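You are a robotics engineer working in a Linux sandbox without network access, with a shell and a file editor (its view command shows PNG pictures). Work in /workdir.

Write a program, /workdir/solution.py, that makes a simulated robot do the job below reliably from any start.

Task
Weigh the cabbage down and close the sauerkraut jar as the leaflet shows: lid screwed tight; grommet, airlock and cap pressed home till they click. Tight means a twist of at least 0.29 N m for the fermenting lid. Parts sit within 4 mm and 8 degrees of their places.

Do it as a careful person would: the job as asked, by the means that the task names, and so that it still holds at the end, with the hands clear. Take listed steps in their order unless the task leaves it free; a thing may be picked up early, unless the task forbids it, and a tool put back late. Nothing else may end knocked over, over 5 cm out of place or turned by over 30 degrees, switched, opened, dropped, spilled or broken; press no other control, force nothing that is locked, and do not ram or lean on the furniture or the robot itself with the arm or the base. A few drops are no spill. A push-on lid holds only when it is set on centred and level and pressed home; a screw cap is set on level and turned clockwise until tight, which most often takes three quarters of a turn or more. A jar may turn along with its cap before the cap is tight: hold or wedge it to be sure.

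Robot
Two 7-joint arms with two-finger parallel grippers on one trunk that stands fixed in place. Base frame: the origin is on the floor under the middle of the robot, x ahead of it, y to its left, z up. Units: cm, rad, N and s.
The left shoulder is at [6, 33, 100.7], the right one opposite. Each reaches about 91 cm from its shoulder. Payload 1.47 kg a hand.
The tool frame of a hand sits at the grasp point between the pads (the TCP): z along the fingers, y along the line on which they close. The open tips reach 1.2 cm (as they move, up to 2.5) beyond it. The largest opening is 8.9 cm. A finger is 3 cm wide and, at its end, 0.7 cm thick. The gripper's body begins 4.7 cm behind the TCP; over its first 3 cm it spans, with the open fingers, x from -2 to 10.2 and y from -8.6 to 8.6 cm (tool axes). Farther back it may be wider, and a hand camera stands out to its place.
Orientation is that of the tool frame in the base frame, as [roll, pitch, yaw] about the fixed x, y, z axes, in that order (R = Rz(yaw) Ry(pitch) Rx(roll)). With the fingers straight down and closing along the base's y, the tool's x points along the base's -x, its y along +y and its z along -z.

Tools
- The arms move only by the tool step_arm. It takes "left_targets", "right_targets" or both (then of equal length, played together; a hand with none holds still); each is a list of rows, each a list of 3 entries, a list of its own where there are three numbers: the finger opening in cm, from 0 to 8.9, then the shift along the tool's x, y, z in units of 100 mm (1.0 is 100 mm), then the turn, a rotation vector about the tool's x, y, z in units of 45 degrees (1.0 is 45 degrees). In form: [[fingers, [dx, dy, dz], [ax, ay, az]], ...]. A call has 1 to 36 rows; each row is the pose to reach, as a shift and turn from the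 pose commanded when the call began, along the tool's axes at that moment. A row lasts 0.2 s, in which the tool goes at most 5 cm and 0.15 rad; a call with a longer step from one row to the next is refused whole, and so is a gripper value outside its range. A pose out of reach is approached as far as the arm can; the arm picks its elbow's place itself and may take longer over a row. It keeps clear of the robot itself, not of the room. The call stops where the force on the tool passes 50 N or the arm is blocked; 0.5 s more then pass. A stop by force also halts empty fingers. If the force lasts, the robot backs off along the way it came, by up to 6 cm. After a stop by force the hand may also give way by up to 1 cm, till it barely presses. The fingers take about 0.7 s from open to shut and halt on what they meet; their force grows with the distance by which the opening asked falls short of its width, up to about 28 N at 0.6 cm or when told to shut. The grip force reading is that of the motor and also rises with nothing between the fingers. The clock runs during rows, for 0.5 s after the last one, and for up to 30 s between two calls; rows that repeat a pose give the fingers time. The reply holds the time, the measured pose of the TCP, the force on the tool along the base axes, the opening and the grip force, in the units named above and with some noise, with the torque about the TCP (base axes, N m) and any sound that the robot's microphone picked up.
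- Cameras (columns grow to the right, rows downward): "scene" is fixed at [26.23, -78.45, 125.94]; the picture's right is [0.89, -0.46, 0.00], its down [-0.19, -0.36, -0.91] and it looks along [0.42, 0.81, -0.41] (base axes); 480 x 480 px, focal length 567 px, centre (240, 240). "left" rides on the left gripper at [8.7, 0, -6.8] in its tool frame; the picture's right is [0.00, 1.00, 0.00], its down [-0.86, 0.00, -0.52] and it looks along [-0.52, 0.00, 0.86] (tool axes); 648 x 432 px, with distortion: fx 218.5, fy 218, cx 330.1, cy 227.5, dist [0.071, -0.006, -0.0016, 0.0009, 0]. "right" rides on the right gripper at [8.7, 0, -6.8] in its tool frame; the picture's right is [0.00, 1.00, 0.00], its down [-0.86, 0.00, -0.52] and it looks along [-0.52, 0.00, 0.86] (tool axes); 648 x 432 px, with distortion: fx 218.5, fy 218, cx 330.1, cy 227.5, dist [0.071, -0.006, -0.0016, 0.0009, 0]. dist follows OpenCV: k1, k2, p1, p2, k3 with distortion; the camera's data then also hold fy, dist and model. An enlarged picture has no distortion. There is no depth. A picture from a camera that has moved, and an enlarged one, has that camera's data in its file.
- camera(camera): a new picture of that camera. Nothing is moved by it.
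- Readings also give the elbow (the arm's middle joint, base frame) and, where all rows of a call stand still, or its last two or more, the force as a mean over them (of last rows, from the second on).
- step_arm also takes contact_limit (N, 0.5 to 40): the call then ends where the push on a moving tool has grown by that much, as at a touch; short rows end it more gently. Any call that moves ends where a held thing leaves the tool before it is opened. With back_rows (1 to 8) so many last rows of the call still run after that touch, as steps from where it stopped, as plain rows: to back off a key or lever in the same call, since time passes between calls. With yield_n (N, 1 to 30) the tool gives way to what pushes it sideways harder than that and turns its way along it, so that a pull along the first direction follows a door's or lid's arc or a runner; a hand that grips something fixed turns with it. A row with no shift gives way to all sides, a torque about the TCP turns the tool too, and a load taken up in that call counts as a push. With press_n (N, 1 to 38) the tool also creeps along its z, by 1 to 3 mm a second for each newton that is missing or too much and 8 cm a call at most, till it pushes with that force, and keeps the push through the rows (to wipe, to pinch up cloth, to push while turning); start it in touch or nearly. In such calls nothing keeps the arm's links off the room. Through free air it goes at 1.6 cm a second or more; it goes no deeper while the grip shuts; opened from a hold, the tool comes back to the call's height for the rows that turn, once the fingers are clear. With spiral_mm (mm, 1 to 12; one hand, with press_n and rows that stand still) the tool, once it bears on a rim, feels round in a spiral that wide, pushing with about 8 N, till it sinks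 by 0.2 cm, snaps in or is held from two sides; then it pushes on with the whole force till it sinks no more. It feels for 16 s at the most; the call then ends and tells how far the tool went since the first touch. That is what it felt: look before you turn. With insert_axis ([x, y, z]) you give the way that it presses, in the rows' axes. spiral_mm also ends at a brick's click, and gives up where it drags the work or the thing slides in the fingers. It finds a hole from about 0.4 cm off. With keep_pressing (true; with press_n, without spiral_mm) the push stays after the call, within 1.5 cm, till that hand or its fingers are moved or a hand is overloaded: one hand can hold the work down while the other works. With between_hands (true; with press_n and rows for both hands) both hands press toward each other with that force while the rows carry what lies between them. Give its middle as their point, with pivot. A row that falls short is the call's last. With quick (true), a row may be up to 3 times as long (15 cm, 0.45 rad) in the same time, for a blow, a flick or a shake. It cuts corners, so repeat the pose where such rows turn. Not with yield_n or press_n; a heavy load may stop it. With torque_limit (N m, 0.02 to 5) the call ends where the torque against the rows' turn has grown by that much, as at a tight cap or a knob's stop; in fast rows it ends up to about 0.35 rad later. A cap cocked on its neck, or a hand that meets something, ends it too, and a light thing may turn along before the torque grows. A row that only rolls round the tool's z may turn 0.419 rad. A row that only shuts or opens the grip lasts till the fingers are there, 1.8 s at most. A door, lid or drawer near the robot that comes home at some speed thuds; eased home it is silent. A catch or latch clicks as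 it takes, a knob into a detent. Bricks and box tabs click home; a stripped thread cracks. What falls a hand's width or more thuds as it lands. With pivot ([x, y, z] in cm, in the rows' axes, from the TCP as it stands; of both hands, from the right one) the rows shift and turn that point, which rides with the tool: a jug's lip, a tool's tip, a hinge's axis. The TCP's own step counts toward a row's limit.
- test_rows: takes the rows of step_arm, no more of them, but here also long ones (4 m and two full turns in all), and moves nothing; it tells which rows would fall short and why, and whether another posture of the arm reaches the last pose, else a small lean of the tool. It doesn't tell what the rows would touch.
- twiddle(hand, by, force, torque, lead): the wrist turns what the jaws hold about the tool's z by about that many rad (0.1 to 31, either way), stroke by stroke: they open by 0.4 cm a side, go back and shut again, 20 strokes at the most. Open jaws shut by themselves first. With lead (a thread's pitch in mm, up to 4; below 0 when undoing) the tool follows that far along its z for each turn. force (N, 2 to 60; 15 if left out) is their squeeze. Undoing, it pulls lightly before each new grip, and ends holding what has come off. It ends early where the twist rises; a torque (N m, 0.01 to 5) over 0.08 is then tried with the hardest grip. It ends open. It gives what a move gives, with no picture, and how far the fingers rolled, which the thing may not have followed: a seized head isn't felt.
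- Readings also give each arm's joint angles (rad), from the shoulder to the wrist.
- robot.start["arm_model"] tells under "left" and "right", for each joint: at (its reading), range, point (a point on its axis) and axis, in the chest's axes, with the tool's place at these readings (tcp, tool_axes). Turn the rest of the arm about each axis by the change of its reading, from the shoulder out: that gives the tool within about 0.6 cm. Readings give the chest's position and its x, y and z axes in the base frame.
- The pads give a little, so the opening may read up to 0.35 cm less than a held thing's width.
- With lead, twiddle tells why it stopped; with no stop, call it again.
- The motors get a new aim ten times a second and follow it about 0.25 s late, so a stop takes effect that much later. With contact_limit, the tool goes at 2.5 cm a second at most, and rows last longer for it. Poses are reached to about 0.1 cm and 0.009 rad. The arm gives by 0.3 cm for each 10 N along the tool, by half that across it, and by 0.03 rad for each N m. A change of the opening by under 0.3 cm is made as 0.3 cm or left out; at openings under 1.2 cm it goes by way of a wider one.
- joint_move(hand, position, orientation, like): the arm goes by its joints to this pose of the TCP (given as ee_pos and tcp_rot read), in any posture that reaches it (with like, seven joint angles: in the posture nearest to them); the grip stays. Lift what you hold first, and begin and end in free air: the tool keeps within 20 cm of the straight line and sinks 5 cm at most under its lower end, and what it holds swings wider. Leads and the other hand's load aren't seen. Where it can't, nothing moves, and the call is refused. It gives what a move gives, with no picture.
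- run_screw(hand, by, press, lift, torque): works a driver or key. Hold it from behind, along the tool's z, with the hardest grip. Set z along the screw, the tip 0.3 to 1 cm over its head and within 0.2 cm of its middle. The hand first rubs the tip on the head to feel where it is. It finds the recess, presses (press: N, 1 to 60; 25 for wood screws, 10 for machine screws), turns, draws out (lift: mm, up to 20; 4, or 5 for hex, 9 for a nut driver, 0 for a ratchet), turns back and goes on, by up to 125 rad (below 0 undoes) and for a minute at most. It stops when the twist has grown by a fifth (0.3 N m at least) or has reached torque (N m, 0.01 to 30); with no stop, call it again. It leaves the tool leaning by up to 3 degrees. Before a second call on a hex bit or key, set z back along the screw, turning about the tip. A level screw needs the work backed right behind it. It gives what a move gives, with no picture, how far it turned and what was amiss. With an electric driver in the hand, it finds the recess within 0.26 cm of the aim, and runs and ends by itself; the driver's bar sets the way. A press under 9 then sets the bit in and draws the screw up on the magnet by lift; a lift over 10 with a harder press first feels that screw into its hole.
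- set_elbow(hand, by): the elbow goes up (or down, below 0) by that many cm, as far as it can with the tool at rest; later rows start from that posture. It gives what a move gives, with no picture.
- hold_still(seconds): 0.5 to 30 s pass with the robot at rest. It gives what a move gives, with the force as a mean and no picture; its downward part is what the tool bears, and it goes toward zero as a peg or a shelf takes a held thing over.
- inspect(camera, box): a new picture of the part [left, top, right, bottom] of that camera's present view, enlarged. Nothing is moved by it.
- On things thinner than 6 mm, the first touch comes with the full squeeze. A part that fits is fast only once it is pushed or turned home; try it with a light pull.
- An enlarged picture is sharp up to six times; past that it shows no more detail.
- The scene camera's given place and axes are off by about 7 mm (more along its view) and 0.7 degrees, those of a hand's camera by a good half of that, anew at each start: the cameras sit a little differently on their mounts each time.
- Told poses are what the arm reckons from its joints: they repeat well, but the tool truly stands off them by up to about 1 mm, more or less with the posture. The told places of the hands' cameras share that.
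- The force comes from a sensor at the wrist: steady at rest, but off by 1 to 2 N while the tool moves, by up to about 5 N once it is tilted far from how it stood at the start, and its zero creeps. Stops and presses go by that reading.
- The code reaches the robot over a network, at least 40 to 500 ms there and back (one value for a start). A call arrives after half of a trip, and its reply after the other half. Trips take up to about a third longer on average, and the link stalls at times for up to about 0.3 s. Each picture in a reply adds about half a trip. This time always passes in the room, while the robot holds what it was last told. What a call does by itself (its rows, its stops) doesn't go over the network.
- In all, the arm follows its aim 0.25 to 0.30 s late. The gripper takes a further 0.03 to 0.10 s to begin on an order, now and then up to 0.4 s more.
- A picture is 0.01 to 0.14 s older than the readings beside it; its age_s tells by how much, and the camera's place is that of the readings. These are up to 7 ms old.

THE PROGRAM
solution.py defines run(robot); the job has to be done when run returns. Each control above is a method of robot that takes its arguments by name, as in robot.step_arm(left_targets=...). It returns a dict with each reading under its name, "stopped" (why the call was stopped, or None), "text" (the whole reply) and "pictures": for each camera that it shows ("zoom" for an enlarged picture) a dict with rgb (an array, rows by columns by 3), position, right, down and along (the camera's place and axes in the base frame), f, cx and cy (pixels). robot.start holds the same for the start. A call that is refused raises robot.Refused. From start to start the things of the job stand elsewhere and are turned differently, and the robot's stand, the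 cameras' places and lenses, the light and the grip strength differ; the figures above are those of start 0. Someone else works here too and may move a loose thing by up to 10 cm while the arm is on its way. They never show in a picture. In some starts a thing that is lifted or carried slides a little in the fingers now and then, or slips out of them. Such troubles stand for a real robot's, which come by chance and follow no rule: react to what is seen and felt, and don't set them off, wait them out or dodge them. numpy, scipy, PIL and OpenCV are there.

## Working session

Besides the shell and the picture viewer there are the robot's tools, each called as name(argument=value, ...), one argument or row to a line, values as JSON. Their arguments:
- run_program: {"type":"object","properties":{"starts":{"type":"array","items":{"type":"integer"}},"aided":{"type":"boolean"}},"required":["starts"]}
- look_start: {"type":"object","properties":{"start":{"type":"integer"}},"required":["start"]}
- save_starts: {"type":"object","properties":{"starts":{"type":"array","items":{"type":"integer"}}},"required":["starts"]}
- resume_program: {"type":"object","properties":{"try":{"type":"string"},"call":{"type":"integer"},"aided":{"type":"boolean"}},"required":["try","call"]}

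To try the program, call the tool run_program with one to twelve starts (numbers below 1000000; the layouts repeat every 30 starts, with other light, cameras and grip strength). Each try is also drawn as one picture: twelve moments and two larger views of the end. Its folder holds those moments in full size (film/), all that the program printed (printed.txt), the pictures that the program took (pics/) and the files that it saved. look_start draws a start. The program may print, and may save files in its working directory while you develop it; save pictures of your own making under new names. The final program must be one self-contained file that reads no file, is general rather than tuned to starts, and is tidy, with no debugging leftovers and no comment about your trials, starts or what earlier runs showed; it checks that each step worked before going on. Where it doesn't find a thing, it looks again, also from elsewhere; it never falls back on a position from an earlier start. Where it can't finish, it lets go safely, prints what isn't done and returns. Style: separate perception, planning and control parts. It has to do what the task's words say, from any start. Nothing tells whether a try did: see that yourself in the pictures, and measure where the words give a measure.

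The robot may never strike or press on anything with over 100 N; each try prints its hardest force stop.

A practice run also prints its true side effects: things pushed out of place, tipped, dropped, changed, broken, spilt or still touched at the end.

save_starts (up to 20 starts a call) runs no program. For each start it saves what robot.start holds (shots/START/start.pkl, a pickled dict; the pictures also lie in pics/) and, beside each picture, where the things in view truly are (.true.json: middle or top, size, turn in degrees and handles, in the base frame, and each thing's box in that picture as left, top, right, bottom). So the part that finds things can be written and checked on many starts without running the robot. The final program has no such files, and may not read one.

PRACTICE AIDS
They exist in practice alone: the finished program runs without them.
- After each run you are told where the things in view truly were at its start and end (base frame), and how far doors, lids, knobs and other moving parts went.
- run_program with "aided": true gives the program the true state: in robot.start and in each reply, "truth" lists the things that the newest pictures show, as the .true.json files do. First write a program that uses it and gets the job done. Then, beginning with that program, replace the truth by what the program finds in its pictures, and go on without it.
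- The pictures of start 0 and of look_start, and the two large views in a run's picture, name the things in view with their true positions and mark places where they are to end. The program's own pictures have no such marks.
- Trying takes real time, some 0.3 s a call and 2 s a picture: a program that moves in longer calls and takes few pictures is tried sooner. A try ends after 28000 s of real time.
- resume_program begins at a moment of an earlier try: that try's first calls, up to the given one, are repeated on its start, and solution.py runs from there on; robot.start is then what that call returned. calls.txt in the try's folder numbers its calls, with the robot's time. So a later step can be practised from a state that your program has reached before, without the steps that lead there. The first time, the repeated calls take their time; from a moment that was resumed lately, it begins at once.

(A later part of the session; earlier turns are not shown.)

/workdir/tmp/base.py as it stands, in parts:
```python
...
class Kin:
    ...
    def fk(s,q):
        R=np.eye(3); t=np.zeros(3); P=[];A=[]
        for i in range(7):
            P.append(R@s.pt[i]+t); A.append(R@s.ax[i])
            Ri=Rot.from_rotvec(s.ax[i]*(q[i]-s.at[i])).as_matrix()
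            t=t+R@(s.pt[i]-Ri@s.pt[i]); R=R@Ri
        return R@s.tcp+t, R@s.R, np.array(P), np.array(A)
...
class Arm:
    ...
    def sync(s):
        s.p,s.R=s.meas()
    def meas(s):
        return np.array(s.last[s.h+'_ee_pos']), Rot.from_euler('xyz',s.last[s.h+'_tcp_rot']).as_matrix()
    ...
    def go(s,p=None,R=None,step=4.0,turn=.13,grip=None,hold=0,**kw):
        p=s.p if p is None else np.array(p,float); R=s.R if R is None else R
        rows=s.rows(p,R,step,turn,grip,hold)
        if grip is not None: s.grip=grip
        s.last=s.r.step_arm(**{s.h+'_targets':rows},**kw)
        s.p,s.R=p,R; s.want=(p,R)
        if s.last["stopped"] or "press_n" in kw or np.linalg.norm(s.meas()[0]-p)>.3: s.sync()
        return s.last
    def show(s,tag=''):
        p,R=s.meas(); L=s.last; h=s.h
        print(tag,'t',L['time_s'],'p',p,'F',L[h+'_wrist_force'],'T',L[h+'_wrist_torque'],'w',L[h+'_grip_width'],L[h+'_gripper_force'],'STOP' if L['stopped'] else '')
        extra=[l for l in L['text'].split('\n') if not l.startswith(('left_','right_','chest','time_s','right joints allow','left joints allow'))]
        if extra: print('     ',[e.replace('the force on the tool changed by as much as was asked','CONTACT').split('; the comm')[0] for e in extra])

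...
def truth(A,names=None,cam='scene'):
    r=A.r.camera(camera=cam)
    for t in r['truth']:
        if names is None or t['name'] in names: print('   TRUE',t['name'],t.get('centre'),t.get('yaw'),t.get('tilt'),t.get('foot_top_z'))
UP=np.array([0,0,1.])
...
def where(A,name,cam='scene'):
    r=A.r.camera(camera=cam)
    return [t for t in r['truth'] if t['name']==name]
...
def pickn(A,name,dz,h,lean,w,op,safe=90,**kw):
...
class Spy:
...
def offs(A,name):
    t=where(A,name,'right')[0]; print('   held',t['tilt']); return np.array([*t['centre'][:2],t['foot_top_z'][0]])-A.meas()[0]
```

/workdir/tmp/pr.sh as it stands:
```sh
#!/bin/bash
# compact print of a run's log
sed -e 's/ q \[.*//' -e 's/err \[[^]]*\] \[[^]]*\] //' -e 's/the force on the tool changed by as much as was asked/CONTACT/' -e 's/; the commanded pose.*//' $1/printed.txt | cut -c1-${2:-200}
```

```bash
cd /workdir; tmp/pr.sh runs/016_start0 240 | head -70; echo; tmp/pr.sh runs/015_start0 240 | tail -50; tail -30 runs/015_start0/calls.txt | cut -c1-200
```

```text
start t 192.8 p [81.4  -8.97 93.5 ] F [-0.6, -0.8, 0.0] T [0.0, -0.01, 0.02] w 2.11 28.5 STOP
      ['stopped in row 11 (right hand): CONTACT']
press 8 t 195.2 p [81.43 -8.99 93.48] F [-5.2, -3.0, 8.3] T [-0.09, 0.15, -0.01] w 2.11 28.1 
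   TRUE rubber grommet [81.6, -9.0, 90.4] -67.0 0 [89.5, 91.4]
   TRUE sauerkraut jar [81.5, -9.0, 81.3] -94.0 0 [75.0, 87.6]
er_force: 28.1
right_joint angles: [0.497, 0.874, -0.264, 1.075, 0.01, 0.693, 0.372]
right_elbow: [29.29, -21.9, 115.59]
right joints allow a turn about the tool's z of: [2.967, -3.665]
chest position: [-0.04, -0.0, 100.7]
chest axes: [[1.0, 0.0, 0.0004], [0.0, 1.0, 0.0001], [-0.0004, -0.0001, 1.0]]
   SOUND step_arm heard: snap
press 14 t 197.8 p [81.44 -9.03 92.63] F [-7.6, -3.0, 13.8] T [-0.22, 0.26, -0.04] w 2.11 27.4 
      ['heard: snap']
   TRUE rubber grommet [81.6, -9.0, 89.7] -68.0 0 [88.7, 90.6]
   TRUE sauerkraut jar [81.5, -9.0, 81.3] -94.0 0 [75.0, 87.6]

press 22 t 200.2 p [81.49 -9.02 92.63] F [-9.5, -4.1, 21.4] T [-0.2, 0.21, -0.02] w 2.11 27.9 
   TRUE rubber grommet [81.6, -9.0, 89.7] -68.0 1 [88.7, 90.7]
   TRUE sauerkraut jar [81.6, -9.0, 81.3] -94.0 1 [75.0, 87.7]

after t 201.6 p [81.51 -9.03 92.65] F [-9.0, -3.7, 21.6] T [-0.27, 0.15, -0.07] w 2.11 28.2 
open t 204.3 p [81.36 -9.06 92.62] F [0.0, 0.6, -0.3] T [-0.09, -0.01, -0.05] w 3.46 0.0 
   TRUE rubber grommet [81.5, -9.0, 89.7] -67.0 0 [88.7, 90.6]
touch t 210.2 p [81.48 -8.98 93.53] F [0.1, 0.4, 0.8] T [-0.06, -0.03, -0.02] w 0.67 0.1 STOP
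      ['stopped in row 10 (right hand): CONTACT']
press 10 {} t 213.0 p [81.48 -8.98 93.52] F [-4.3, -1.1, 10.4] T [-0.1, 0.13, -0.06] w 0.67 0.0 
   TRUE rubber grommet [81.5, -9.0, 89.7] -58.0 0 [88.7, 90.6]
   TRUE sauerkraut jar [81.5, -9.0, 81.3] -86.0 0 [75.0, 87.6]
press 20 {} t 215.9 p [81.54 -8.98 93.54] F [-8.4, -1.9, 20.6] T [-0.11, 0.23, -0.06] w 0.67 0.0 
   TRUE rubber grommet [81.6, -9.0, 89.7] -58.0 0 [88.7, 90.6]
   TRUE sauerkraut jar [81.5, -9.0, 81.3] -86.0 0 [75.0, 87.7]
press 30 {} t 218.8 p [81.67 -8.95 93.56] F [-10.8, -2.7, 30.4] T [-0.14, 0.29, -0.08] w 0.67 0.1 
   TRUE rubber grommet [81.8, -9.0, 89.7] -59.0 1 [88.7, 90.7]
   TRUE sauerkraut jar [81.6, -9.0, 81.4] -87.0 1 [75.0, 87.8]
up t 219.7 p [81.51 -8.99 93.54] F [-5.5, -1.4, 13.2] T [-0.14, 0.18, -0.07] w 0.67 0.1 
touch t 221.8 p [81.46 -9.   93.54] F [0.0, 0.4, 1.3] T [-0.09, 0.05, -0.03] w 0.67 0.2 STOP
      ['stopped in row 4 (right hand): CONTACT']
press 10 {'yield_n': 2} t 224.6 p [81.47 -8.97 93.5 ] F [-1.0, 0.0, 10.2] T [-0.09, 0.04, -0.06] w 0.67 0.0 
   TRUE rubber grommet [81.5, -9.0, 89.7] -58.0 0 [88.7, 90.6]
   TRUE sauerkraut jar [81.5, -9.0, 81.3] -87.0 0 [75.0, 87.6]
press 20 {'yield_n': 2} t 227.5 p [81.43 -8.98 93.49] F [-1.3, -0.6, 19.6] T [-0.1, -0.01, -0.05] w 0.67 0.1 
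   TRUE rubber grommet [81.5, -9.0, 89.7] -58.0 0 [88.7, 90.6]
   TRUE sauerkraut jar [81.5, -9.0, 81.3] -87.0 0 [75.0, 87.6]
press 30 {'yield_n': 2} t 230.9 p [81.39 -9.02 93.5 ] F [-1.4, 0.6, 2.1] T [-0.09, 0.04, -0.04] w 0.67 0.0 STOP
      ['stops so far: 1', 'stopped in row 11 (right hand): the arm was blocked (hand on something outside)']
   TRUE rubber grommet [81.5, -9.0, 89.7] -58.0 0 [88.7, 90.6]
   TRUE sauerkraut jar [81.5, -9.0, 81.3] -87.0 0 [75.0, 87.6]
up t 231.9 p [81.46 -9.02 95.41] F [-0.3, 0.3, 0.4] T [-0.07, 0.01, -0.03] w 0.67 0.0 
      ['stops so far: 1']
touch t 235.3 p [81.47 -9.03 93.51] F [0.0, 0.5, 0.9] T [-0.09, 0.04, -0.04] w 0.67 0.1 STOP
      ['stops so far: 1', 'stopped in row 9 (right hand): CONTACT']
d [-0. -0. -1.] t 236.5 p [81.48 -9.03 93.51] F [-4.5, -1.1, 9.2] T [-0.11, 0.13, -0.03] w 0.67 0.2 
      ['stops so far: 1']
       [-3.142, -0.613, 0.297] [-4.47, -1.12, 9.04]
d [-0. -0. -1.] t 237.7 p [81.49 -9.02 93.51] F [-6.9, -2.1, 17.8] T [-0.19, 0.18, -0.02] w 0.67 0.1 
      ['stops so far: 1']
       [3.14, -0.623, 0.298] [-7.08, -2.16, 17.64]
d [ 0.1   0.03 -0.  ] t 238.9 p [81.56 -9.01 93.55] F [-7.5, -2.0, 18.0] T [-0.17, 0.24, -0.03] w 0.67 0.0 
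      ['stops so far: 1']
       [3.141, -0.623, 0.297] [-7.83, -2.07, 17.75]
d [ 0.03 -0.1   0.  ] t 240.1 p [81.59 -9.02 93.56] F [-7.4, -1.2, 17.6] T [-0.15, 0.21, -0.09] w 0.67 0.1 
      ['stops so far: 1']
       [-3.14, -0.623, 0.297] [-7.42, -1.38, 17.51]
d [-0. -0. -1.] t 241.3 p [81.72 -9.01 93.56] F [-9.8, -2.1, 26.6] T [-0.14, 0.23, -0.08] w 0.67 0.2 
      ['stops so far: 1']
       [-3.14, -0.637, 0.295] [-10.4, -2.2, 26.18]
d [-0.19 -0.06  0.  ] t 242.5 p [81.53 -9.03 93.53] F [-9.2, -2.0, 26.0] T [-0.13, 0.13, -0.08] w 0.67 0.1 
      ['stops so far: 1']
       [-3.142, -0.637, 0.297] [-9.26, -1.91, 26.33]

down t 180.7 p [ 73.9  -24.86  80.41] F [-0.4, 0.4, 0.1] T [-0.05, -0.03, -0.03] w 3.39 0.0 
grip t 182.3 p [ 73.92 -24.91  80.47] F [-0.7, 0.3, 2.4] T [-0.09, -0.04, -0.04] w 1.63 6.8 
lift t 183.4 p [ 73.88 -24.9   83.41] F [-0.5, 0.3, -0.1] T [-0.03, -0.03, -0.02] w 1.63 6.7 
  held {'name': 'rubber grommet', 'centre': [74.0, -24.9, 80.4], 'size': [2.3, 2.3, 1.9], 'yaw': -87.0, 'tilt': 0, 'foot_top_z': [79.5, 81.4]}
up t 184.9 p [ 73.83 -24.92  95.98] F [0.1, 0.3, -0.4] T [-0.05, 0.01, -0.05] w 1.63 7.1 
turned t 186.3 p [ 73.89 -24.99  95.99] F [-0.7, 0.2, -0.3] T [-0.03, -0.09, -0.01] w 1.63 6.7 
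near t 188.0 p [77.47 -8.98 95.57] F [0.2, -0.3, 0.1] T [0.0, 0.04, 0.01] w 1.63 6.8 
over2 t 189.0 p [81.4  -8.84 95.74] F [-0.2, 1.0, 0.8] T [-0.11, 0.03, -0.05] w 1.63 7.0 
over t 190.0 p [81.4  -8.88 94.27] F [-0.1, 0.2, -0.1] T [-0.04, -0.01, -0.03] w 1.98 13.2 
touch t 192.8 p [81.39 -8.97 93.49] F [-0.6, -0.8, 0.0] T [0.0, -0.01, 0.02] w 2.11 27.4 STOP
      ['stopped in row 11 (right hand): CONTACT']
   TRUE rubber grommet [81.5, -8.9, 90.5] -67.0 0 [89.5, 91.4]
push t 194.1 p [81.4  -8.97 93.5 ] F [-0.2, -0.4, 1.5] T [-0.01, -0.03, 0.0] w 2.11 27.5 
   TRUE rubber grommet [81.5, -8.9, 90.5] -67.0 0 [89.5, 91.4]
push t 195.4 p [81.38 -8.99 93.47] F [-1.0, -1.0, 3.5] T [0.0, 0.01, 0.02] w 2.11 28.1 
   TRUE rubber grommet [81.5, -9.0, 90.4] -67.0 0 [89.5, 91.4]
push t 196.7 p [81.39 -9.   93.46] F [-2.7, -1.9, 4.7] T [-0.06, 0.05, 0.0] w 2.11 27.5 
   TRUE rubber grommet [81.5, -9.0, 90.4] -67.0 0 [89.5, 91.4]
push t 198.0 p [81.4  -9.01 92.9 ] F [-2.0, -1.8, -0.2] T [-0.09, -0.03, -0.03] w 2.11 27.9 
   TRUE rubber grommet [81.5, -9.0, 89.9] -67.0 0 [88.9, 90.8]
push t 199.3 p [81.41 -9.   92.8 ] F [-2.2, -2.2, 0.6] T [-0.07, 0.03, -0.01] w 2.11 27.5 
   TRUE rubber grommet [81.5, -9.0, 89.8] -67.0 0 [88.8, 90.7]
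push t 200.6 p [81.41 -8.99 92.8 ] F [-3.0, -2.1, 2.1] T [-0.13, 0.05, -0.04] w 2.11 28.0 
   TRUE rubber grommet [81.5, -9.0, 89.8] -67.0 0 [88.8, 90.7]
push t 201.9 p [81.42 -8.99 92.8 ] F [-3.6, -2.3, 3.1] T [-0.14, 0.08, -0.03] w 2.11 28.3 
   TRUE rubber grommet [81.5, -9.0, 89.8] -67.0 0 [88.8, 90.7]
push t 203.2 p [81.4  -9.01 92.79] F [-3.1, -1.7, 4.7] T [-0.12, 0.05, -0.03] w 2.11 28.2 
   TRUE rubber grommet [81.5, -9.0, 89.8] -67.0 0 [88.8, 90.7]
push t 204.5 p [81.41 -9.   92.79] F [-4.6, -2.7, 5.9] T [-0.14, 0.12, -0.03] w 2.11 27.6 
   TRUE rubber grommet [81.5, -9.0, 89.8] -67.0 0 [88.8, 90.7]
['stopped', 'text', 'time_s', 'left_ee_pos', 'left_tcp_rot', 'left_wrist_force', 'left_mean force', 'left_wrist_torque', 'left_grip_width', 'left_gripper_force', 'left_joint angles', 'left_elbow', 'right_ee_pos', 'right_tcp_rot', 'right_wri
   TRUE rubber grommet [81.5, -9.0, 89.8] -67.0 0 [88.8, 90.7]
146 189.0 s step_arm
147 189.1 s inspect
148 190.0 s step_arm
149 190.0 s camera
150 190.1 s inspect
151 192.8 s step_arm
152 192.9 s camera
153 194.1 s step_arm
154 194.2 s camera
155 195.4 s step_arm
156 195.5 s camera
157 196.7 s step_arm
158 196.8 s camera
159 198.0 s step_arm
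160 198.1 s camera
161 199.3 s step_arm
162 199.4 s camera
163 200.6 s step_arm
164 200.7 s camera
165 201.9 s step_arm
166 202.0 s camera
167 203.2 s step_arm
168 203.3 s camera
169 204.5 s step_arm
170 204.6 s camera
171 204.7 s inspect
172 206.5 s step_arm
173 207.5 s step_arm
174 207.5 s camera
175 207.6 s inspect
```

```bash
cd /workdir; cat tmp/base.py > solution.py; cat >> solution.py <<'EOF'

J=np.array([81.5,-9,0])
def tail(A): print('      TEXT',[l for l in A.last['text'].split('\n') if not l.startswith(('left_','right_','chest','time_s','right joints allow','left joints allow'))])
def run(robot):
    robot=Spy(robot)
    A=Arm(robot,'right'); A.grip=1.5; A.show('start')
    G='rubber grommet'
    A.go(hold=7,press_n=8,insert_axis=list(A.R.T@-UP),yield_n=1.5); A.show('press 8'); truth(A,[G],'right')
    A.go(hold=2); A.show('still')
    for k in range(5):
        A.go(A.p+UP*.3,hold=1); A.show('pull'); truth(A,[G],'right')
    A.sync()
    A.go(hold=7,press_n=16,insert_axis=list(A.R.T@-UP),yield_n=1.5); A.show('press 16'); truth(A,[G],'right')
    A.go(hold=2); A.show('still')
    for k in range(9):
        A.go(A.p+UP*.3,hold=1); A.show('pull'); truth(A,[G],'right')
EOF
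```

```text
(no output)
```

resume_program(
  try="015_start0",
  call=151,
  aided=true,
)

```text
start 0: the program ran to its end; ended at 215 s after 34 calls; force stops 0; side effects: w grommet is still touched; picture: runs/018_start0/film.png
truly, at the start (base frame, cm): press disc middle [62.5, 3.5, 76.7], turned -90.0 degrees; half weight middle [62.5, 12.4, 76.5], turned -90.0 degrees; half weight middle [73.0, 12.4, 76.5], turned -90.0 degrees; sealing ring middle [62.5, -7.6, 75.4], turned -90.0 degrees; float bell middle [60.0, -29.0, 76.5], turned -90.0 degrees; fermenting lid middle [62.5, -19.8, 76.6], turned -90.0 degrees; rubber grommet middle [74.0, -25.0, 77.4], turned -90.0 degrees; airlock cup middle [74.0, -30.8, 78.9], turned -90.0 degrees; dust cap middle [66.5, -31.2, 75.6], turned -90.0 degrees
truly, at the end (base frame, cm): press disc middle [62.5, 3.5, 76.7], turned -90.0 degrees; half weight middle [62.5, 12.4, 76.5], turned -90.0 degrees; half weight middle [73.0, 12.4, 76.5], turned -90.0 degrees; float bell middle [60.0, -29.0, 76.5], turned -90.0 degrees; fermenting lid middle [81.5, -9.0, 88.0], turned 105.0 degrees; rubber grommet middle [81.2, -9.1, 90.7], turned -67.0 degrees; airlock cup middle [74.0, -30.8, 78.9], turned -90.0 degrees; dust cap middle [66.5, -31.2, 75.6], turned -90.0 degrees; sauerkraut jar middle [81.5, -9.0, 81.3], turned -94.0 degrees; slate slab middle [73.5, -9.0, 75.7], turned -90.0 degrees; airlock leaflet middle [103.0, -1.0, 87.3], turned -88.0 degrees
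90.7]
still t 196.3 p [81.38 -9.01 92.78] F [-0.2, -1.2, 6.2] T [-0.06, 0.01, -0.02] w 2.11 28.6 
pull t 197.3 p [81.35 -9.01 92.78] F [0.3, -0.8, 3.2] T [-0.07, -0.02, -0.03] w 2.11 28.1 
   TRUE rubber grommet [81.5, -9.0, 89.8] -67.0 0 [88.8, 90.7]
pull t 198.4 p [81.36 -9.02 92.79] F [0.5, 0.0, 0.6] T [-0.07, -0.02, -0.04] w 2.11 28.0 
   TRUE rubber grommet [81.5, -9.0, 89.8] -67.0 0 [88.8, 90.7]
pull t 199.5 p [81.35 -9.02 93.15] F [-0.1, 0.2, -0.6] T [-0.07, -0.04, -0.03] w 2.11 27.6 
   TRUE rubber grommet [81.5, -9.0, 90.1] -67.0 0 [89.2, 91.1]
pull t 200.6 p [81.35 -9.   93.5 ] F [-0.2, 0.3, -0.2] T [-0.06, -0.02, -0.03] w 2.11 27.5 
   TRUE rubber grommet [81.5, -9.0, 90.5] -67.0 0 [89.5, 91.4]
pull t 201.8 p [81.35 -9.01 93.78] F [-0.1, 0.3, -0.3] T [-0.05, -0.03, -0.03] w 2.11 28.0 
   TRUE rubber grommet [81.5, -9.0, 90.7] -67.0 0 [89.8, 91.7]
press 16 t 204.1 p [81.33 -9.03 92.79] F [-0.5, -0.4, 14.1] T [-0.1, 0.02, -0.03] w 2.11 28.6 
   TRUE rubber grommet [81.5, -9.0, 89.8] -67.0 1 [88.8, 90.7]
still t 205.4 p [81.33 -9.03 92.79] F [-0.4, -0.4, 13.9] T [-0.09, 0.02, -0.03] w 2.11 28.2 
pull t 206.4 p [81.35 -9.03 92.79] F [-1.0, 0.2, 12.5] T [-0.1, 0.06, -0.04] w 2.11 27.4 
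   TRUE rubber grommet [81.5, -9.0, 89.8] -67.0 1 [88.8, 90.7]
pull t 207.5 p [81.3  -9.04 92.79] F [1.0, 0.4, 9.6] T [-0.09, -0.03, -0.04] w 2.11 27.6 
   TRUE rubber grommet [81.5, -9.0, 89.8] -67.0 1 [88.8, 90.7]
pull t 208.6 p [81.3  -9.03 92.8 ] F [0.1, 0.1, 7.4] T [-0.08, -0.03, -0.03] w 2.11 27.6 
   TRUE rubber grommet [81.5, -9.0, 89.8] -67.0 0 [88.8, 90.7]
pull t 209.7 p [81.3  -9.05 92.8 ] F [1.2, 0.2, 4.9] T [-0.05, -0.04, -0.02] w 2.11 27.9 
   TRUE rubber grommet [81.4, -9.0, 89.8] -67.0 0 [88.8, 90.7]
pull t 210.8 p [81.29 -9.06 92.8 ] F [2.7, 0.8, 2.3] T [-0.04, -0.09, -0.02] w 2.11 27.8 
   TRUE rubber grommet [81.4, -9.0, 89.8] -67.0 0 [88.8, 90.7]
pull t 211.9 p [81.26 -9.07 92.81] F [3.0, 1.1, -0.2] T [-0.02, -0.11, -0.02] w 2.11 28.3 
   TRUE rubber grommet [81.4, -9.0, 89.8] -67.0 0 [88.8, 90.7]
pull t 213.0 p [81.25 -9.08 92.95] F [2.4, 1.2, -1.7] T [0.03, -0.1, -0.01] w 2.11 28.4 
   TRUE rubber grommet [81.4, -9.1, 89.9] -67.0 0 [89.0, 90.9]
pull t 214.1 p [81.28 -9.05 93.35] F [1.8, 1.7, -1.7] T [-0.05, -0.14, -0.06] w 2.11 27.8 
   TRUE rubber grommet [81.4, -9.0, 90.3] -67.0 0 [89.4, 91.3]
pull t 215.2 p [81.15 -9.14 93.78] F [-0.2, 0.7, -0.3] T [-0.1, -0.04, -0.05] w 2.11 27.9 
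   TRUE rubber grommet [81.2, -9.1, 90.7] -67.0 0 [89.8, 91.7]
```

```bash
cd /workdir; cat tmp/base.py > solution.py; cat >> solution.py <<'EOF'

J=np.array([81.5,-9,0])
def run(robot):
    robot=Spy(robot)
    A=Arm(robot,'right'); A.grip=1.5; A.show('start')
    G='rubber grommet'
    for f in (8,20,26,28,30,33,36,38):
        A.go(hold=7,press_n=f,insert_axis=list(A.R.T@-UP),yield_n=1.5); A.show(f'press {f}'); truth(A,[G],'right')
        if 'snap' in A.last['text'] or A.last['stopped']: print(A.last['text']); break
    print(A.last['right_joint angles'],A.last['right_elbow'])
EOF
```

```text
(no output)
```

resume_program(
  try="015_start0",
  call=151,
  aided=true,
)

```text
start 0: the program ran to its end; ended at 205 s after 10 calls; force stops 0; side effects: w grommet is still touched; picture: runs/019_start0/film.png
truly, at the start (base frame, cm): press disc middle [62.5, 3.5, 76.7], turned -90.0 degrees; half weight middle [62.5, 12.4, 76.5], turned -90.0 degrees; half weight middle [73.0, 12.4, 76.5], turned -90.0 degrees; sealing ring middle [62.5, -7.6, 75.4], turned -90.0 degrees; float bell middle [60.0, -29.0, 76.5], turned -90.0 degrees; fermenting lid middle [62.5, -19.8, 76.6], turned -90.0 degrees; rubber grommet middle [74.0, -25.0, 77.4], turned -90.0 degrees; airlock cup middle [74.0, -30.8, 78.9], turned -90.0 degrees; dust cap middle [66.5, -31.2, 75.6], turned -90.0 degrees
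truly, at the end (base frame, cm): press disc middle [62.5, 3.5, 76.7], turned -90.0 degrees; half weight middle [62.5, 12.4, 76.5], turned -90.0 degrees; half weight middle [73.0, 12.4, 76.5], turned -90.0 degrees; float bell middle [60.0, -29.0, 76.5], turned -90.0 degrees; fermenting lid middle [81.5, -9.0, 88.0], turned 104.0 degrees; rubber grommet middle [81.5, -9.0, 89.7], turned -67.0 degrees; airlock cup middle [74.0, -30.8, 78.9], turned -90.0 degrees; dust cap middle [66.5, -31.2, 75.6], turned -90.0 degrees; sauerkraut jar middle [81.5, -9.0, 81.3], turned -94.0 degrees; slate slab middle [73.5, -9.0, 75.7], turned -90.0 degrees; airlock leaflet middle [103.0, -1.0, 87.3], turned -88.0 degrees
start t 192.8 p [81.4  -8.97 93.5 ] F [-0.6, -0.8, 0.0] T [0.0, -0.01, 0.02] w 2.11 28.5 STOP
      ['stopped in row 11 (right hand): CONTACT']
press 8 t 195.0 p [81.38 -9.01 92.78] F [-0.8, -0.4, 5.2] T [-0.07, 0.01, -0.02] w 2.11 28.1 
   TRUE rubber grommet [81.5, -9.0, 89.8] -67.0 0 [88.8, 90.7]
press 20 t 197.3 p [81.34 -9.04 92.76] F [-0.6, -0.2, 18.5] T [-0.12, 0.02, -0.05] w 2.11 28.6 
   TRUE rubber grommet [81.5, -9.0, 89.8] -67.0 1 [88.8, 90.7]
press 26 t 199.6 p [81.29 -9.04 92.75] F [1.0, 0.1, 26.0] T [-0.07, -0.09, -0.04] w 2.11 27.9 
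   TRUE rubber grommet [81.5, -9.0, 89.7] -67.0 1 [88.8, 90.7]
press 28 t 201.9 p [81.28 -9.04 92.74] F [0.3, 0.0, 27.6] T [-0.11, -0.09, -0.06] w 2.11 28.0 
   TRUE rubber grommet [81.5, -9.0, 89.7] -67.0 0 [88.8, 90.7]
   SOUND step_arm heard: snap
press 30 t 204.7 p [81.27 -9.09 92.6 ] F [-2.6, -0.6, 2.0] T [-0.04, 0.0, -0.02] w 2.11 28.2 STOP
      ['heard: snap', 'stops so far: 1', 'stopped in row 8 (right hand): the arm was blocked']
   TRUE rubber grommet [81.5, -9.0, 89.7] -67.0 0 [88.7, 90.6]
time_s: 204.7
left_ee_pos: [35.0, 48.04, 109.98]
left_tcp_rot: [3.14, 0.0, 3.142]
left_wrist_force: [-0.1, 0.2, 0.0]
left_mean force: [-0.25, 0.37, 0.04]
left_wrist_torque: [-0.03, -0.01, 0.01]
left_grip_width: 8.9
left_gripper_force: 0.1
left_joint angles: [0.89, -0.942, -0.773, 2.079, -0.62, 1.792, -2.927]
left_elbow: [-4.69, 52.01, 120.99]
right_ee_pos: [81.27, -9.09, 92.6]
right_tcp_rot: [-3.131, -0.583, 0.002]
right_wrist_force: [-2.6, -0.6, 2.0]
right_mean force: [-0.34, -0.43, 28.68]
right_wrist_torque: [-0.04, 0.0, -0.02]
right_grip_width: 2.11
right_gripper_force: 28.2
right_joint angles: [0.506, 0.848, -0.267, 1.166, 0.002, 0.593, 0.379]
right_elbow: [28.8, -21.88, 116.31]
right joints allow a turn about the tool's z of: [2.967, -3.84]
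chest position: [-0.01, -0.0, 100.69]
chest axes: [[1.0, 0.0, 0.0001], [0.0, 1.0, 0.0], [-0.0001, 0.0, 1.0]]
heard: snap
stops so far: 1
stopped in row 8 (right hand): the arm was blocked; the commanded pose is now the measured one
[0.506, 0.848, -0.267, 1.166, 0.002, 0.593, 0.379] [28.8, -21.88, 116.31]
```

```bash
cd /workdir
cat tmp/base.py > solution.py; cat >> solution.py <<'EOF'

J=np.array([81.5,-9,0])
def run(robot):
    robot=Spy(robot)
    A=Arm(robot,'right'); A.grip=1.5; A.show('start')
    G='rubber grommet'
    A.go(hold=7,press_n=8,insert_axis=list(A.R.T@-UP),yield_n=1.5); A.show(f'press 8')
    print(A.last['right_joint angles'],A.last['right_tcp_rot'])
    P=A.p.copy(); R=A.R.copy()
    for k in range(9):
        d=np.array([-.06,-.02,-.5])
        rows=[[A.grip,list(R.T@d/10),[0,0,0]]]*3
        A.last=robot.step_arm(right_targets=rows); A.show(f'step {k}'); print('     ',A.last['right_joint angles'],A.last['right_tcp_rot'],A.last['right_mean force'])
        if A.last['stopped']: print(A.last['stopped']); break
    truth(A,[G,'sauerkraut jar'],'right')
EOF
```

```text
(no output)
```

resume_program(
  try="015_start0",
  call=151,
  aided=true,
)

```text
start 0: the program ran to its end; ended at 204 s after 9 calls; force stops 0; side effects: w jar lid is still touched; w grommet is still touched; picture: runs/020_start0/film.png
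truly, at the start (base frame, cm): press disc middle [62.5, 3.5, 76.7], turned -90.0 degrees; half weight middle [62.5, 12.4, 76.5], turned -90.0 degrees; half weight middle [73.0, 12.4, 76.5], turned -90.0 degrees; sealing ring middle [62.5, -7.6, 75.4], turned -90.0 degrees; float bell middle [60.0, -29.0, 76.5], turned -90.0 degrees; fermenting lid middle [62.5, -19.8, 76.6], turned -90.0 degrees; rubber grommet middle [74.0, -25.0, 77.4], turned -90.0 degrees; airlock cup middle [74.0, -30.8, 78.9], turned -90.0 degrees; dust cap middle [66.5, -31.2, 75.6], turned -90.0 degrees
truly, at the end (base frame, cm): press disc middle [62.5, 3.5, 76.7], turned -90.0 degrees; half weight middle [62.5, 12.4, 76.5], turned -90.0 degrees; half weight middle [73.0, 12.4, 76.5], turned -90.0 degrees; float bell middle [60.0, -29.0, 76.5], turned -90.0 degrees; fermenting lid middle [81.5, -9.0, 88.0], turned 105.0 degrees; rubber grommet middle [81.5, -9.0, 89.7], turned -67.0 degrees; airlock cup middle [74.0, -30.8, 78.9], turned -90.0 degrees; dust cap middle [66.5, -31.2, 75.6], turned -90.0 degrees; sauerkraut jar middle [81.5, -9.0, 81.3], turned -94.0 degrees; slate slab middle [73.5, -9.0, 75.7], turned -90.0 degrees; airlock leaflet middle [103.0, -1.0, 87.3], turned -88.0 degrees
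start t 192.8 p [81.4  -8.97 93.5 ] F [-0.6, -0.8, 0.0] T [0.0, -0.01, 0.02] w 2.11 28.5 STOP
      ['stopped in row 11 (right hand): CONTACT']
press 8 t 195.0 p [81.38 -9.01 92.78] F [-0.8, -0.4, 5.2] T [-0.07, 0.01, -0.02] w 2.11 28.1 
[0.496, 0.878, -0.26, 1.086, 0.012, 0.682, 0.37] [-3.141, -0.545, 0.002]
step 0 t 196.2 p [81.37 -9.02 92.77] F [-0.6, -0.6, 9.9] T [-0.1, 0.01, -0.03] w 2.11 27.9 
      [0.497, 0.874, -0.262, 1.098, 0.01, 0.667, 0.372] [-3.139, -0.552, 0.002] [-0.78, -0.78, 9.85]
step 1 t 197.4 p [81.36 -9.02 92.77] F [-1.5, -1.9, 13.8] T [-0.11, 0.04, -0.02] w 2.11 27.9 
      [0.501, 0.871, -0.265, 1.107, 0.009, 0.656, 0.375] [-3.14, -0.557, 0.0] [-1.95, -1.79, 13.89]
step 2 t 198.6 p [81.34 -9.03 92.76] F [-1.7, -1.0, 18.0] T [-0.14, 0.03, -0.04] w 2.11 27.8 
      [0.501, 0.866, -0.265, 1.121, 0.009, 0.642, 0.375] [-3.136, -0.562, 0.0] [-1.84, -1.22, 18.0]
step 3 t 199.8 p [81.36 -9.03 92.75] F [-3.6, -1.9, 21.6] T [-0.14, 0.05, -0.02] w 2.11 27.7 
      [0.503, 0.866, -0.265, 1.124, 0.009, 0.635, 0.377] [-3.137, -0.568, 0.0] [-3.64, -1.92, 21.61]
step 4 t 201.0 p [81.35 -9.04 92.73] F [-3.4, -2.2, 25.5] T [-0.1, 0.03, -0.01] w 2.11 28.1 
      [0.504, 0.86, -0.267, 1.14, 0.007, 0.618, 0.379] [-3.133, -0.574, -0.002] [-3.56, -2.12, 25.39]
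   SOUND step_arm heard: snap
step 5 t 202.2 p [81.32 -9.08 92.55] F [-5.7, -2.7, 28.4] T [-0.23, 0.0, -0.03] w 2.11 27.6 
      ['heard: snap']
      [0.506, 0.86, -0.271, 1.147, 0.003, 0.607, 0.38] [-3.137, -0.578, 0.0] [-5.84, -2.81, 28.64]
step 6 t 203.9 p [81.31 -9.07 92.55] F [-3.2, -0.2, 2.9] T [-0.06, 0.0, -0.05] w 2.11 27.8 STOP
      ['stops so far: 1', 'stopped in row 3 (right hand): the arm was blocked (hand on something outside)']
      [0.511, 0.853, -0.272, 1.159, -0.002, 0.599, 0.387] [-3.136, -0.581, 0.0] [-5.7, -3.19, 32.77]
stopped in row 3 (right hand): the arm was blocked (hand on something outside); the commanded pose is now the measured one
   TRUE rubber grommet [81.5, -9.0, 89.7] -67.0 0 [88.7, 90.6]
   TRUE sauerkraut jar [81.5, -9.0, 81.3] -94.0 0 [75.0, 87.6]
```

```bash
cd /workdir; cat > tmp/fitk.py <<'EOF'
import pickle,numpy as np,sys
sys.path.insert(0,'tmp')
from base import *
from scipy.optimize import least_squares
s=pickle.load(open('shots/0/start.pkl','rb'))
K=Kin(s,'right')
print(K.rng.T); print(K.pt)
q0=np.array([0.497,0.874,-0.262,1.098,0.01,0.667,0.372]); q1=np.array([0.504,0.86,-0.267,1.14,0.007,0.618,0.379])
p,R,P,A=K.fk((q0+q1)/2); print(p)
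J=np.r_[np.cross(A,(p-P)/100).T,A.T]
print(np.round(J,3))
dF=np.array([-3.56+.78,-2.12+.78,25.39-9.85,0,.02,.02])
d=np.r_[(np.array([81.35,-9.04,92.73])-[81.37,-9.02,92.77]-4*np.array([-.06,-.02,-.5]))/100,(Rot.from_euler('xyz',[-3.133,-0.574,-0.002])*Rot.from_euler('xyz',[-3.139,-0.552,0.002]).inv()).as_rotvec()]
print('d',d); tau=J.T@dF; print('tau',tau)
print('dq',np.linalg.pinv(J)@d, 'k',tau/(np.linalg.pinv(J)@d))
for k in ([1500,1500,1000,1000,1000,800,800],[1]*7,[50,50,30,30,30,20,20]):
    k=np.array(k,float); m=J@(tau/k); sc=d[2]/m[2]; print(k/sc,m*sc)
EOF
python3 tmp/fitk.py
```

```text
[[-3.05433 -2.02458 -3.05433 -0.05236 -3.05433 -1.65806 -3.05433]
 [ 3.05433  2.05949  3.05433  3.15905  3.05433  3.10669  3.05433]]
[[  5.9768   -33.0024   100.7     ]
 [  5.9768   -33.0024   100.7     ]
 [  2.330128 -49.680944 124.51    ]
 [  6.561008 -47.482636 126.7     ]
 [ 34.81912  -27.213936 131.56    ]
 [ 34.81912  -27.213936 131.56    ]
 [ 40.571108 -22.246236 121.87    ]]
[81.37695768 -9.10911681 92.70124172]
[[-0.239 -0.07  -0.184 -0.189 -0.027 -0.154 -0.   ]
 [ 0.754 -0.038  0.541 -0.177  0.081 -0.09   0.   ]
 [ 0.    -0.776 -0.116 -0.525 -0.017 -0.187  0.   ]
 [ 0.    -0.479  0.669 -0.314  0.898 -0.312  0.533]
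 [ 0.     0.878  0.366  0.928  0.223  0.931  0.004]
 [ 1.     0.     0.647 -0.199 -0.379 -0.192 -0.846]]
d [ 0.0022      0.0006      0.0196      0.00507405 -0.02199993 -0.00079741]
tau [ -0.32612884 -11.79864243  -1.99330619  -7.38770414  -0.29568382
  -2.34285255  -0.01686988]
dq [ 0.00310053 -0.02119508 -0.00547594 -0.00683864 -0.00309727  0.00604913
  0.00204877] k [-105.18474948  556.66905499  364.01152977 1080.28831069   95.46582766
 -387.30390103   -8.23415175]
[824.24657574 824.24657574 549.49771716 549.49771716 549.49771716
 439.59817373 439.59817373] [ 0.00513844  0.00109954  0.0196      0.00982013 -0.0314461   0.00119569]
[699.66848983 699.66848983 699.66848983 699.66848983 699.66848983
 699.66848983 699.66848983] [ 0.00433865  0.00088668  0.0196      0.01015    -0.0288504   0.00061813]
[873.22161237 873.22161237 523.93296742 523.93296742 523.93296742
 349.28864495 349.28864495] [ 0.00544561  0.00122745  0.0196      0.00992356 -0.03270346  0.0015166 ]
```

```bash
cd /workdir; cat >> tmp/base.py <<'EOF'
def rel(A,d,w=(0,0,0),n=3,**kw):
    """relative move in base axes, commanded pose tracked"""
    rows=[[A.grip,list(A.R.T@np.array(d,float)/10),list(A.R.T@np.array(w,float)/(np.pi/4))]]*n
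    A.last=A.r.step_arm(right_targets=rows,**kw)
    A.p=A.p+d; A.R=Rot.from_rotvec(w).as_matrix()@A.R
    if A.last['stopped']: A.sync()
def pressup(A,name,steps):
    P,R=A.p.copy(),A.R.copy(); rad=np.array([.953,.303,0]); tan=np.cross(UP,rad)
    for s in steps:
        F=np.array(A.last['right_mean force']); 
        corr=rad*(F@rad)*.02+tan*(F@tan)*.06
        rel(A,s*(-UP-.2*rad)+corr,tan*.0125*s)
        A.show(f'  depth {P[2]-A.p[2]:.1f}'); print('        ',A.last['right_tcp_rot'],A.last['right_mean force'])
        if A.last['stopped'] or 'snap' in A.last['text']: break
    truth(A,[name,'sauerkraut jar'],'right')
    if not A.last['stopped']:
        m,Rm=A.meas(); A.go(m,R,step=1,hold=1); A.show('unload')
EOF
cat tmp/base.py > solution.py; cat >> solution.py <<'EOF'

J=np.array([81.5,-9,0])
def run(robot):
    robot=Spy(robot)
    A=Arm(robot,'right'); A.grip=1.5; A.show('start')
    G='rubber grommet'
    A.go(hold=7,press_n=5,insert_axis=list(A.R.T@-UP),yield_n=1.5); A.show(f'press 5')
    A.go(hold=7,press_n=8,insert_axis=list(A.R.T@-UP),yield_n=1.5); A.show(f'press 8')
    A.go(hold=7,press_n=1,insert_axis=list(A.R.T@-UP),yield_n=1.5); A.show(f'press 1')
    pressup(A,G,[1,1,1,2.5])
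    A.go(grip=3.4,hold=2); A.show('open'); A.go(A.p+UP*3); A.show('up3')
    off=pickn(A,'airlock cup',5.0,10,31,3.4,5.5,safe=96)
    A.go([A.p[0],A.p[1],101]); off=offs(A,'airlock cup'); p=J+UP*90.6-off
    A.go(p+UP*1.5); A.go(p+UP*.6); A.show('over')
    A.go(p-UP*2,step=.1,contact_limit=3,hold=2); A.show('touch'); truth(A,['airlock cup'],'right')
    A.go(hold=3)
    pressup(A,'airlock cup',[1,.5,.5,.5,.3,.3,.3,.3,.3,1.3])
    A.go(grip=5,hold=2); A.show('open'); A.go(A.p+UP*4); A.show('up4'); truth(A,['airlock cup','rubber grommet','sauerkraut jar'])
    top=where(A,'airlock cup')[0]['foot_top_z'][1]
    off=pickn(A,'dust cap',.15,10,31,4.1,6,safe=101)
    A.go([A.p[0],A.p[1],102]); off=offs(A,'dust cap'); p=J+UP*top-off
    A.go(p+UP*1.5); A.go(p+UP*.6); A.show('over'); 
    A.go(p-UP*2,step=.1,contact_limit=2); A.show('touch'); truth(A,['dust cap'],'right')
    A.go(hold=3)
    pressup(A,'dust cap',[.5,.5,.3,.3,.3,.3,.3,.3,.3,.3,.3])
    A.go(grip=5.5,hold=2); A.show('open'); A.go(A.p+UP*4); truth(A,['dust cap','airlock cup'])
EOF
```

```text
(no output)
```

resume_program(
  try="015_start0",
  call=151,
  aided=true,
)

```text
start 0: the program ran to its end; ended at 286 s after 76 calls; force stops 0; side effects: none; picture: runs/021_start0/film.png
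truly, at the start (base frame, cm): press disc middle [62.5, 3.5, 76.7], turned -90.0 degrees; half weight middle [62.5, 12.4, 76.5], turned -90.0 degrees; half weight middle [73.0, 12.4, 76.5], turned -90.0 degrees; sealing ring middle [62.5, -7.6, 75.4], turned -90.0 degrees; float bell middle [60.0, -29.0, 76.5], turned -90.0 degrees; fermenting lid middle [62.5, -19.8, 76.6], turned -90.0 degrees; rubber grommet middle [74.0, -25.0, 77.4], turned -90.0 degrees; airlock cup middle [74.0, -30.8, 78.9], turned -90.0 degrees; dust cap middle [66.5, -31.2, 75.6], turned -90.0 degrees
truly, at the end (base frame, cm): press disc middle [62.5, 3.5, 76.7], turned -90.0 degrees; half weight middle [62.5, 12.4, 76.5], turned -90.0 degrees; half weight middle [73.0, 12.4, 76.5], turned -90.0 degrees; float bell middle [60.0, -29.0, 76.5], turned -90.0 degrees; fermenting lid middle [81.5, -9.0, 88.0], turned 105.0 degrees; rubber grommet middle [81.5, -9.0, 89.6], turned -67.0 degrees; airlock cup middle [81.5, -9.0, 92.2], turned -90.0 degrees; dust cap middle [81.5, -9.1, 95.6], turned -94.0 degrees; sauerkraut jar middle [81.5, -9.0, 81.3], turned -94.0 degrees; slate slab middle [73.5, -9.0, 75.7], turned -90.0 degrees; airlock leaflet middle [103.0, -1.0, 87.3], turned -88.0 degrees
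.0] T [-0.06, -0.06, -0.03] w 4.03 27.3 STOP
      ['stops so far: 1', 'stopped in row 9 (right hand): CONTACT']
   TRUE dust cap [81.4, -8.9, 96.4] -90.0 0 [95.8, 97.0]
  depth 0.5 t 270.4 p [81.32 -8.97 98.77] F [0.6, 0.2, 3.9] T [-0.09, -0.16, -0.04] w 4.03 26.9 
      ['stops so far: 1']
         [3.14, -0.546, 0.176] [0.85, 0.48, 3.87]
  depth 1.0 t 271.6 p [81.31 -8.99 98.77] F [1.3, 1.0, 8.2] T [-0.16, -0.16, -0.05] w 4.03 27.3 
      ['stops so far: 1']
         [-3.14, -0.548, 0.174] [1.31, 1.04, 7.8]
  depth 1.3 t 272.8 p [81.31 -8.97 98.76] F [2.0, 1.0, 10.1] T [-0.17, -0.25, -0.08] w 4.03 27.3 
      ['stops so far: 1']
         [3.138, -0.548, 0.176] [1.91, 0.9, 10.03]
  depth 1.6 t 273.9 p [81.31 -8.95 98.75] F [1.2, 0.6, 12.8] T [-0.24, -0.2, -0.07] w 4.03 27.3 
      ['stops so far: 1']
         [3.135, -0.55, 0.178] [1.05, 0.58, 12.75]
  depth 1.9 t 275.1 p [81.3  -8.94 98.75] F [0.2, 0.6, 15.4] T [-0.34, -0.17, -0.08] w 4.03 27.6 
      ['stops so far: 1']
         [3.133, -0.552, 0.179] [0.32, 0.46, 15.24]
  depth 2.2 t 276.3 p [81.3  -8.94 98.75] F [1.7, 1.2, 17.3] T [-0.3, -0.2, -0.07] w 4.03 27.2 
      ['stops so far: 1']
         [3.133, -0.55, 0.18] [2.18, 1.23, 17.12]
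  depth 2.5 t 277.5 p [81.28 -8.93 98.74] F [2.2, 1.0, 19.7] T [-0.37, -0.19, -0.06] w 4.03 27.1 
      ['stops so far: 1']
         [3.131, -0.553, 0.181] [2.03, 1.08, 19.72]
  depth 2.8 t 278.7 p [81.3  -8.94 98.71] F [1.3, 0.5, 22.4] T [-0.38, -0.15, -0.05] w 4.03 27.3 
      ['stops so far: 1']
         [3.129, -0.546, 0.183] [1.06, 0.62, 22.11]
  depth 3.1 t 279.9 p [81.27 -8.88 98.63] F [0.3, 0.1, 24.4] T [-0.4, -0.14, -0.04] w 4.03 27.5 
      ['stops so far: 1']
         [3.128, -0.546, 0.184] [0.3, 0.19, 24.2]
  depth 3.4 t 281.1 p [81.25 -8.87 98.52] F [-0.3, -0.1, 26.3] T [-0.45, -0.12, -0.03] w 4.06 27.9 
      ['stops so far: 1']
         [3.126, -0.548, 0.185] [-0.31, 0.08, 25.81]
  depth 0.3 t 282.8 p [81.29 -8.89 98.5 ] F [-0.5, 1.3, 1.3] T [-0.14, 0.03, -0.08] w 4.06 28.4 STOP
      ['stops so far: 2', 'stopped in row 3 (right hand): the arm was blocked']
         [3.119, -0.546, 0.19] [2.76, 1.28, 27.07]
   TRUE dust cap [81.4, -9.0, 96.3] -91.0 6 [95.3, 97.2]
   TRUE sauerkraut jar [81.5, -9.0, 81.3] -94.0 0 [75.0, 87.6]
open t 284.3 p [81.31 -8.86 98.42] F [0.1, 0.2, 0.0] T [-0.05, 0.02, -0.02] w 5.47 0.0 
      ['stops so far: 2']
   TRUE airlock cup [81.5, -9.0, 92.2] -90.0 0 [88.5, 95.8]
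   TRUE dust cap [81.5, -9.1, 95.6] -94.0 0 [95.0, 96.2]
```

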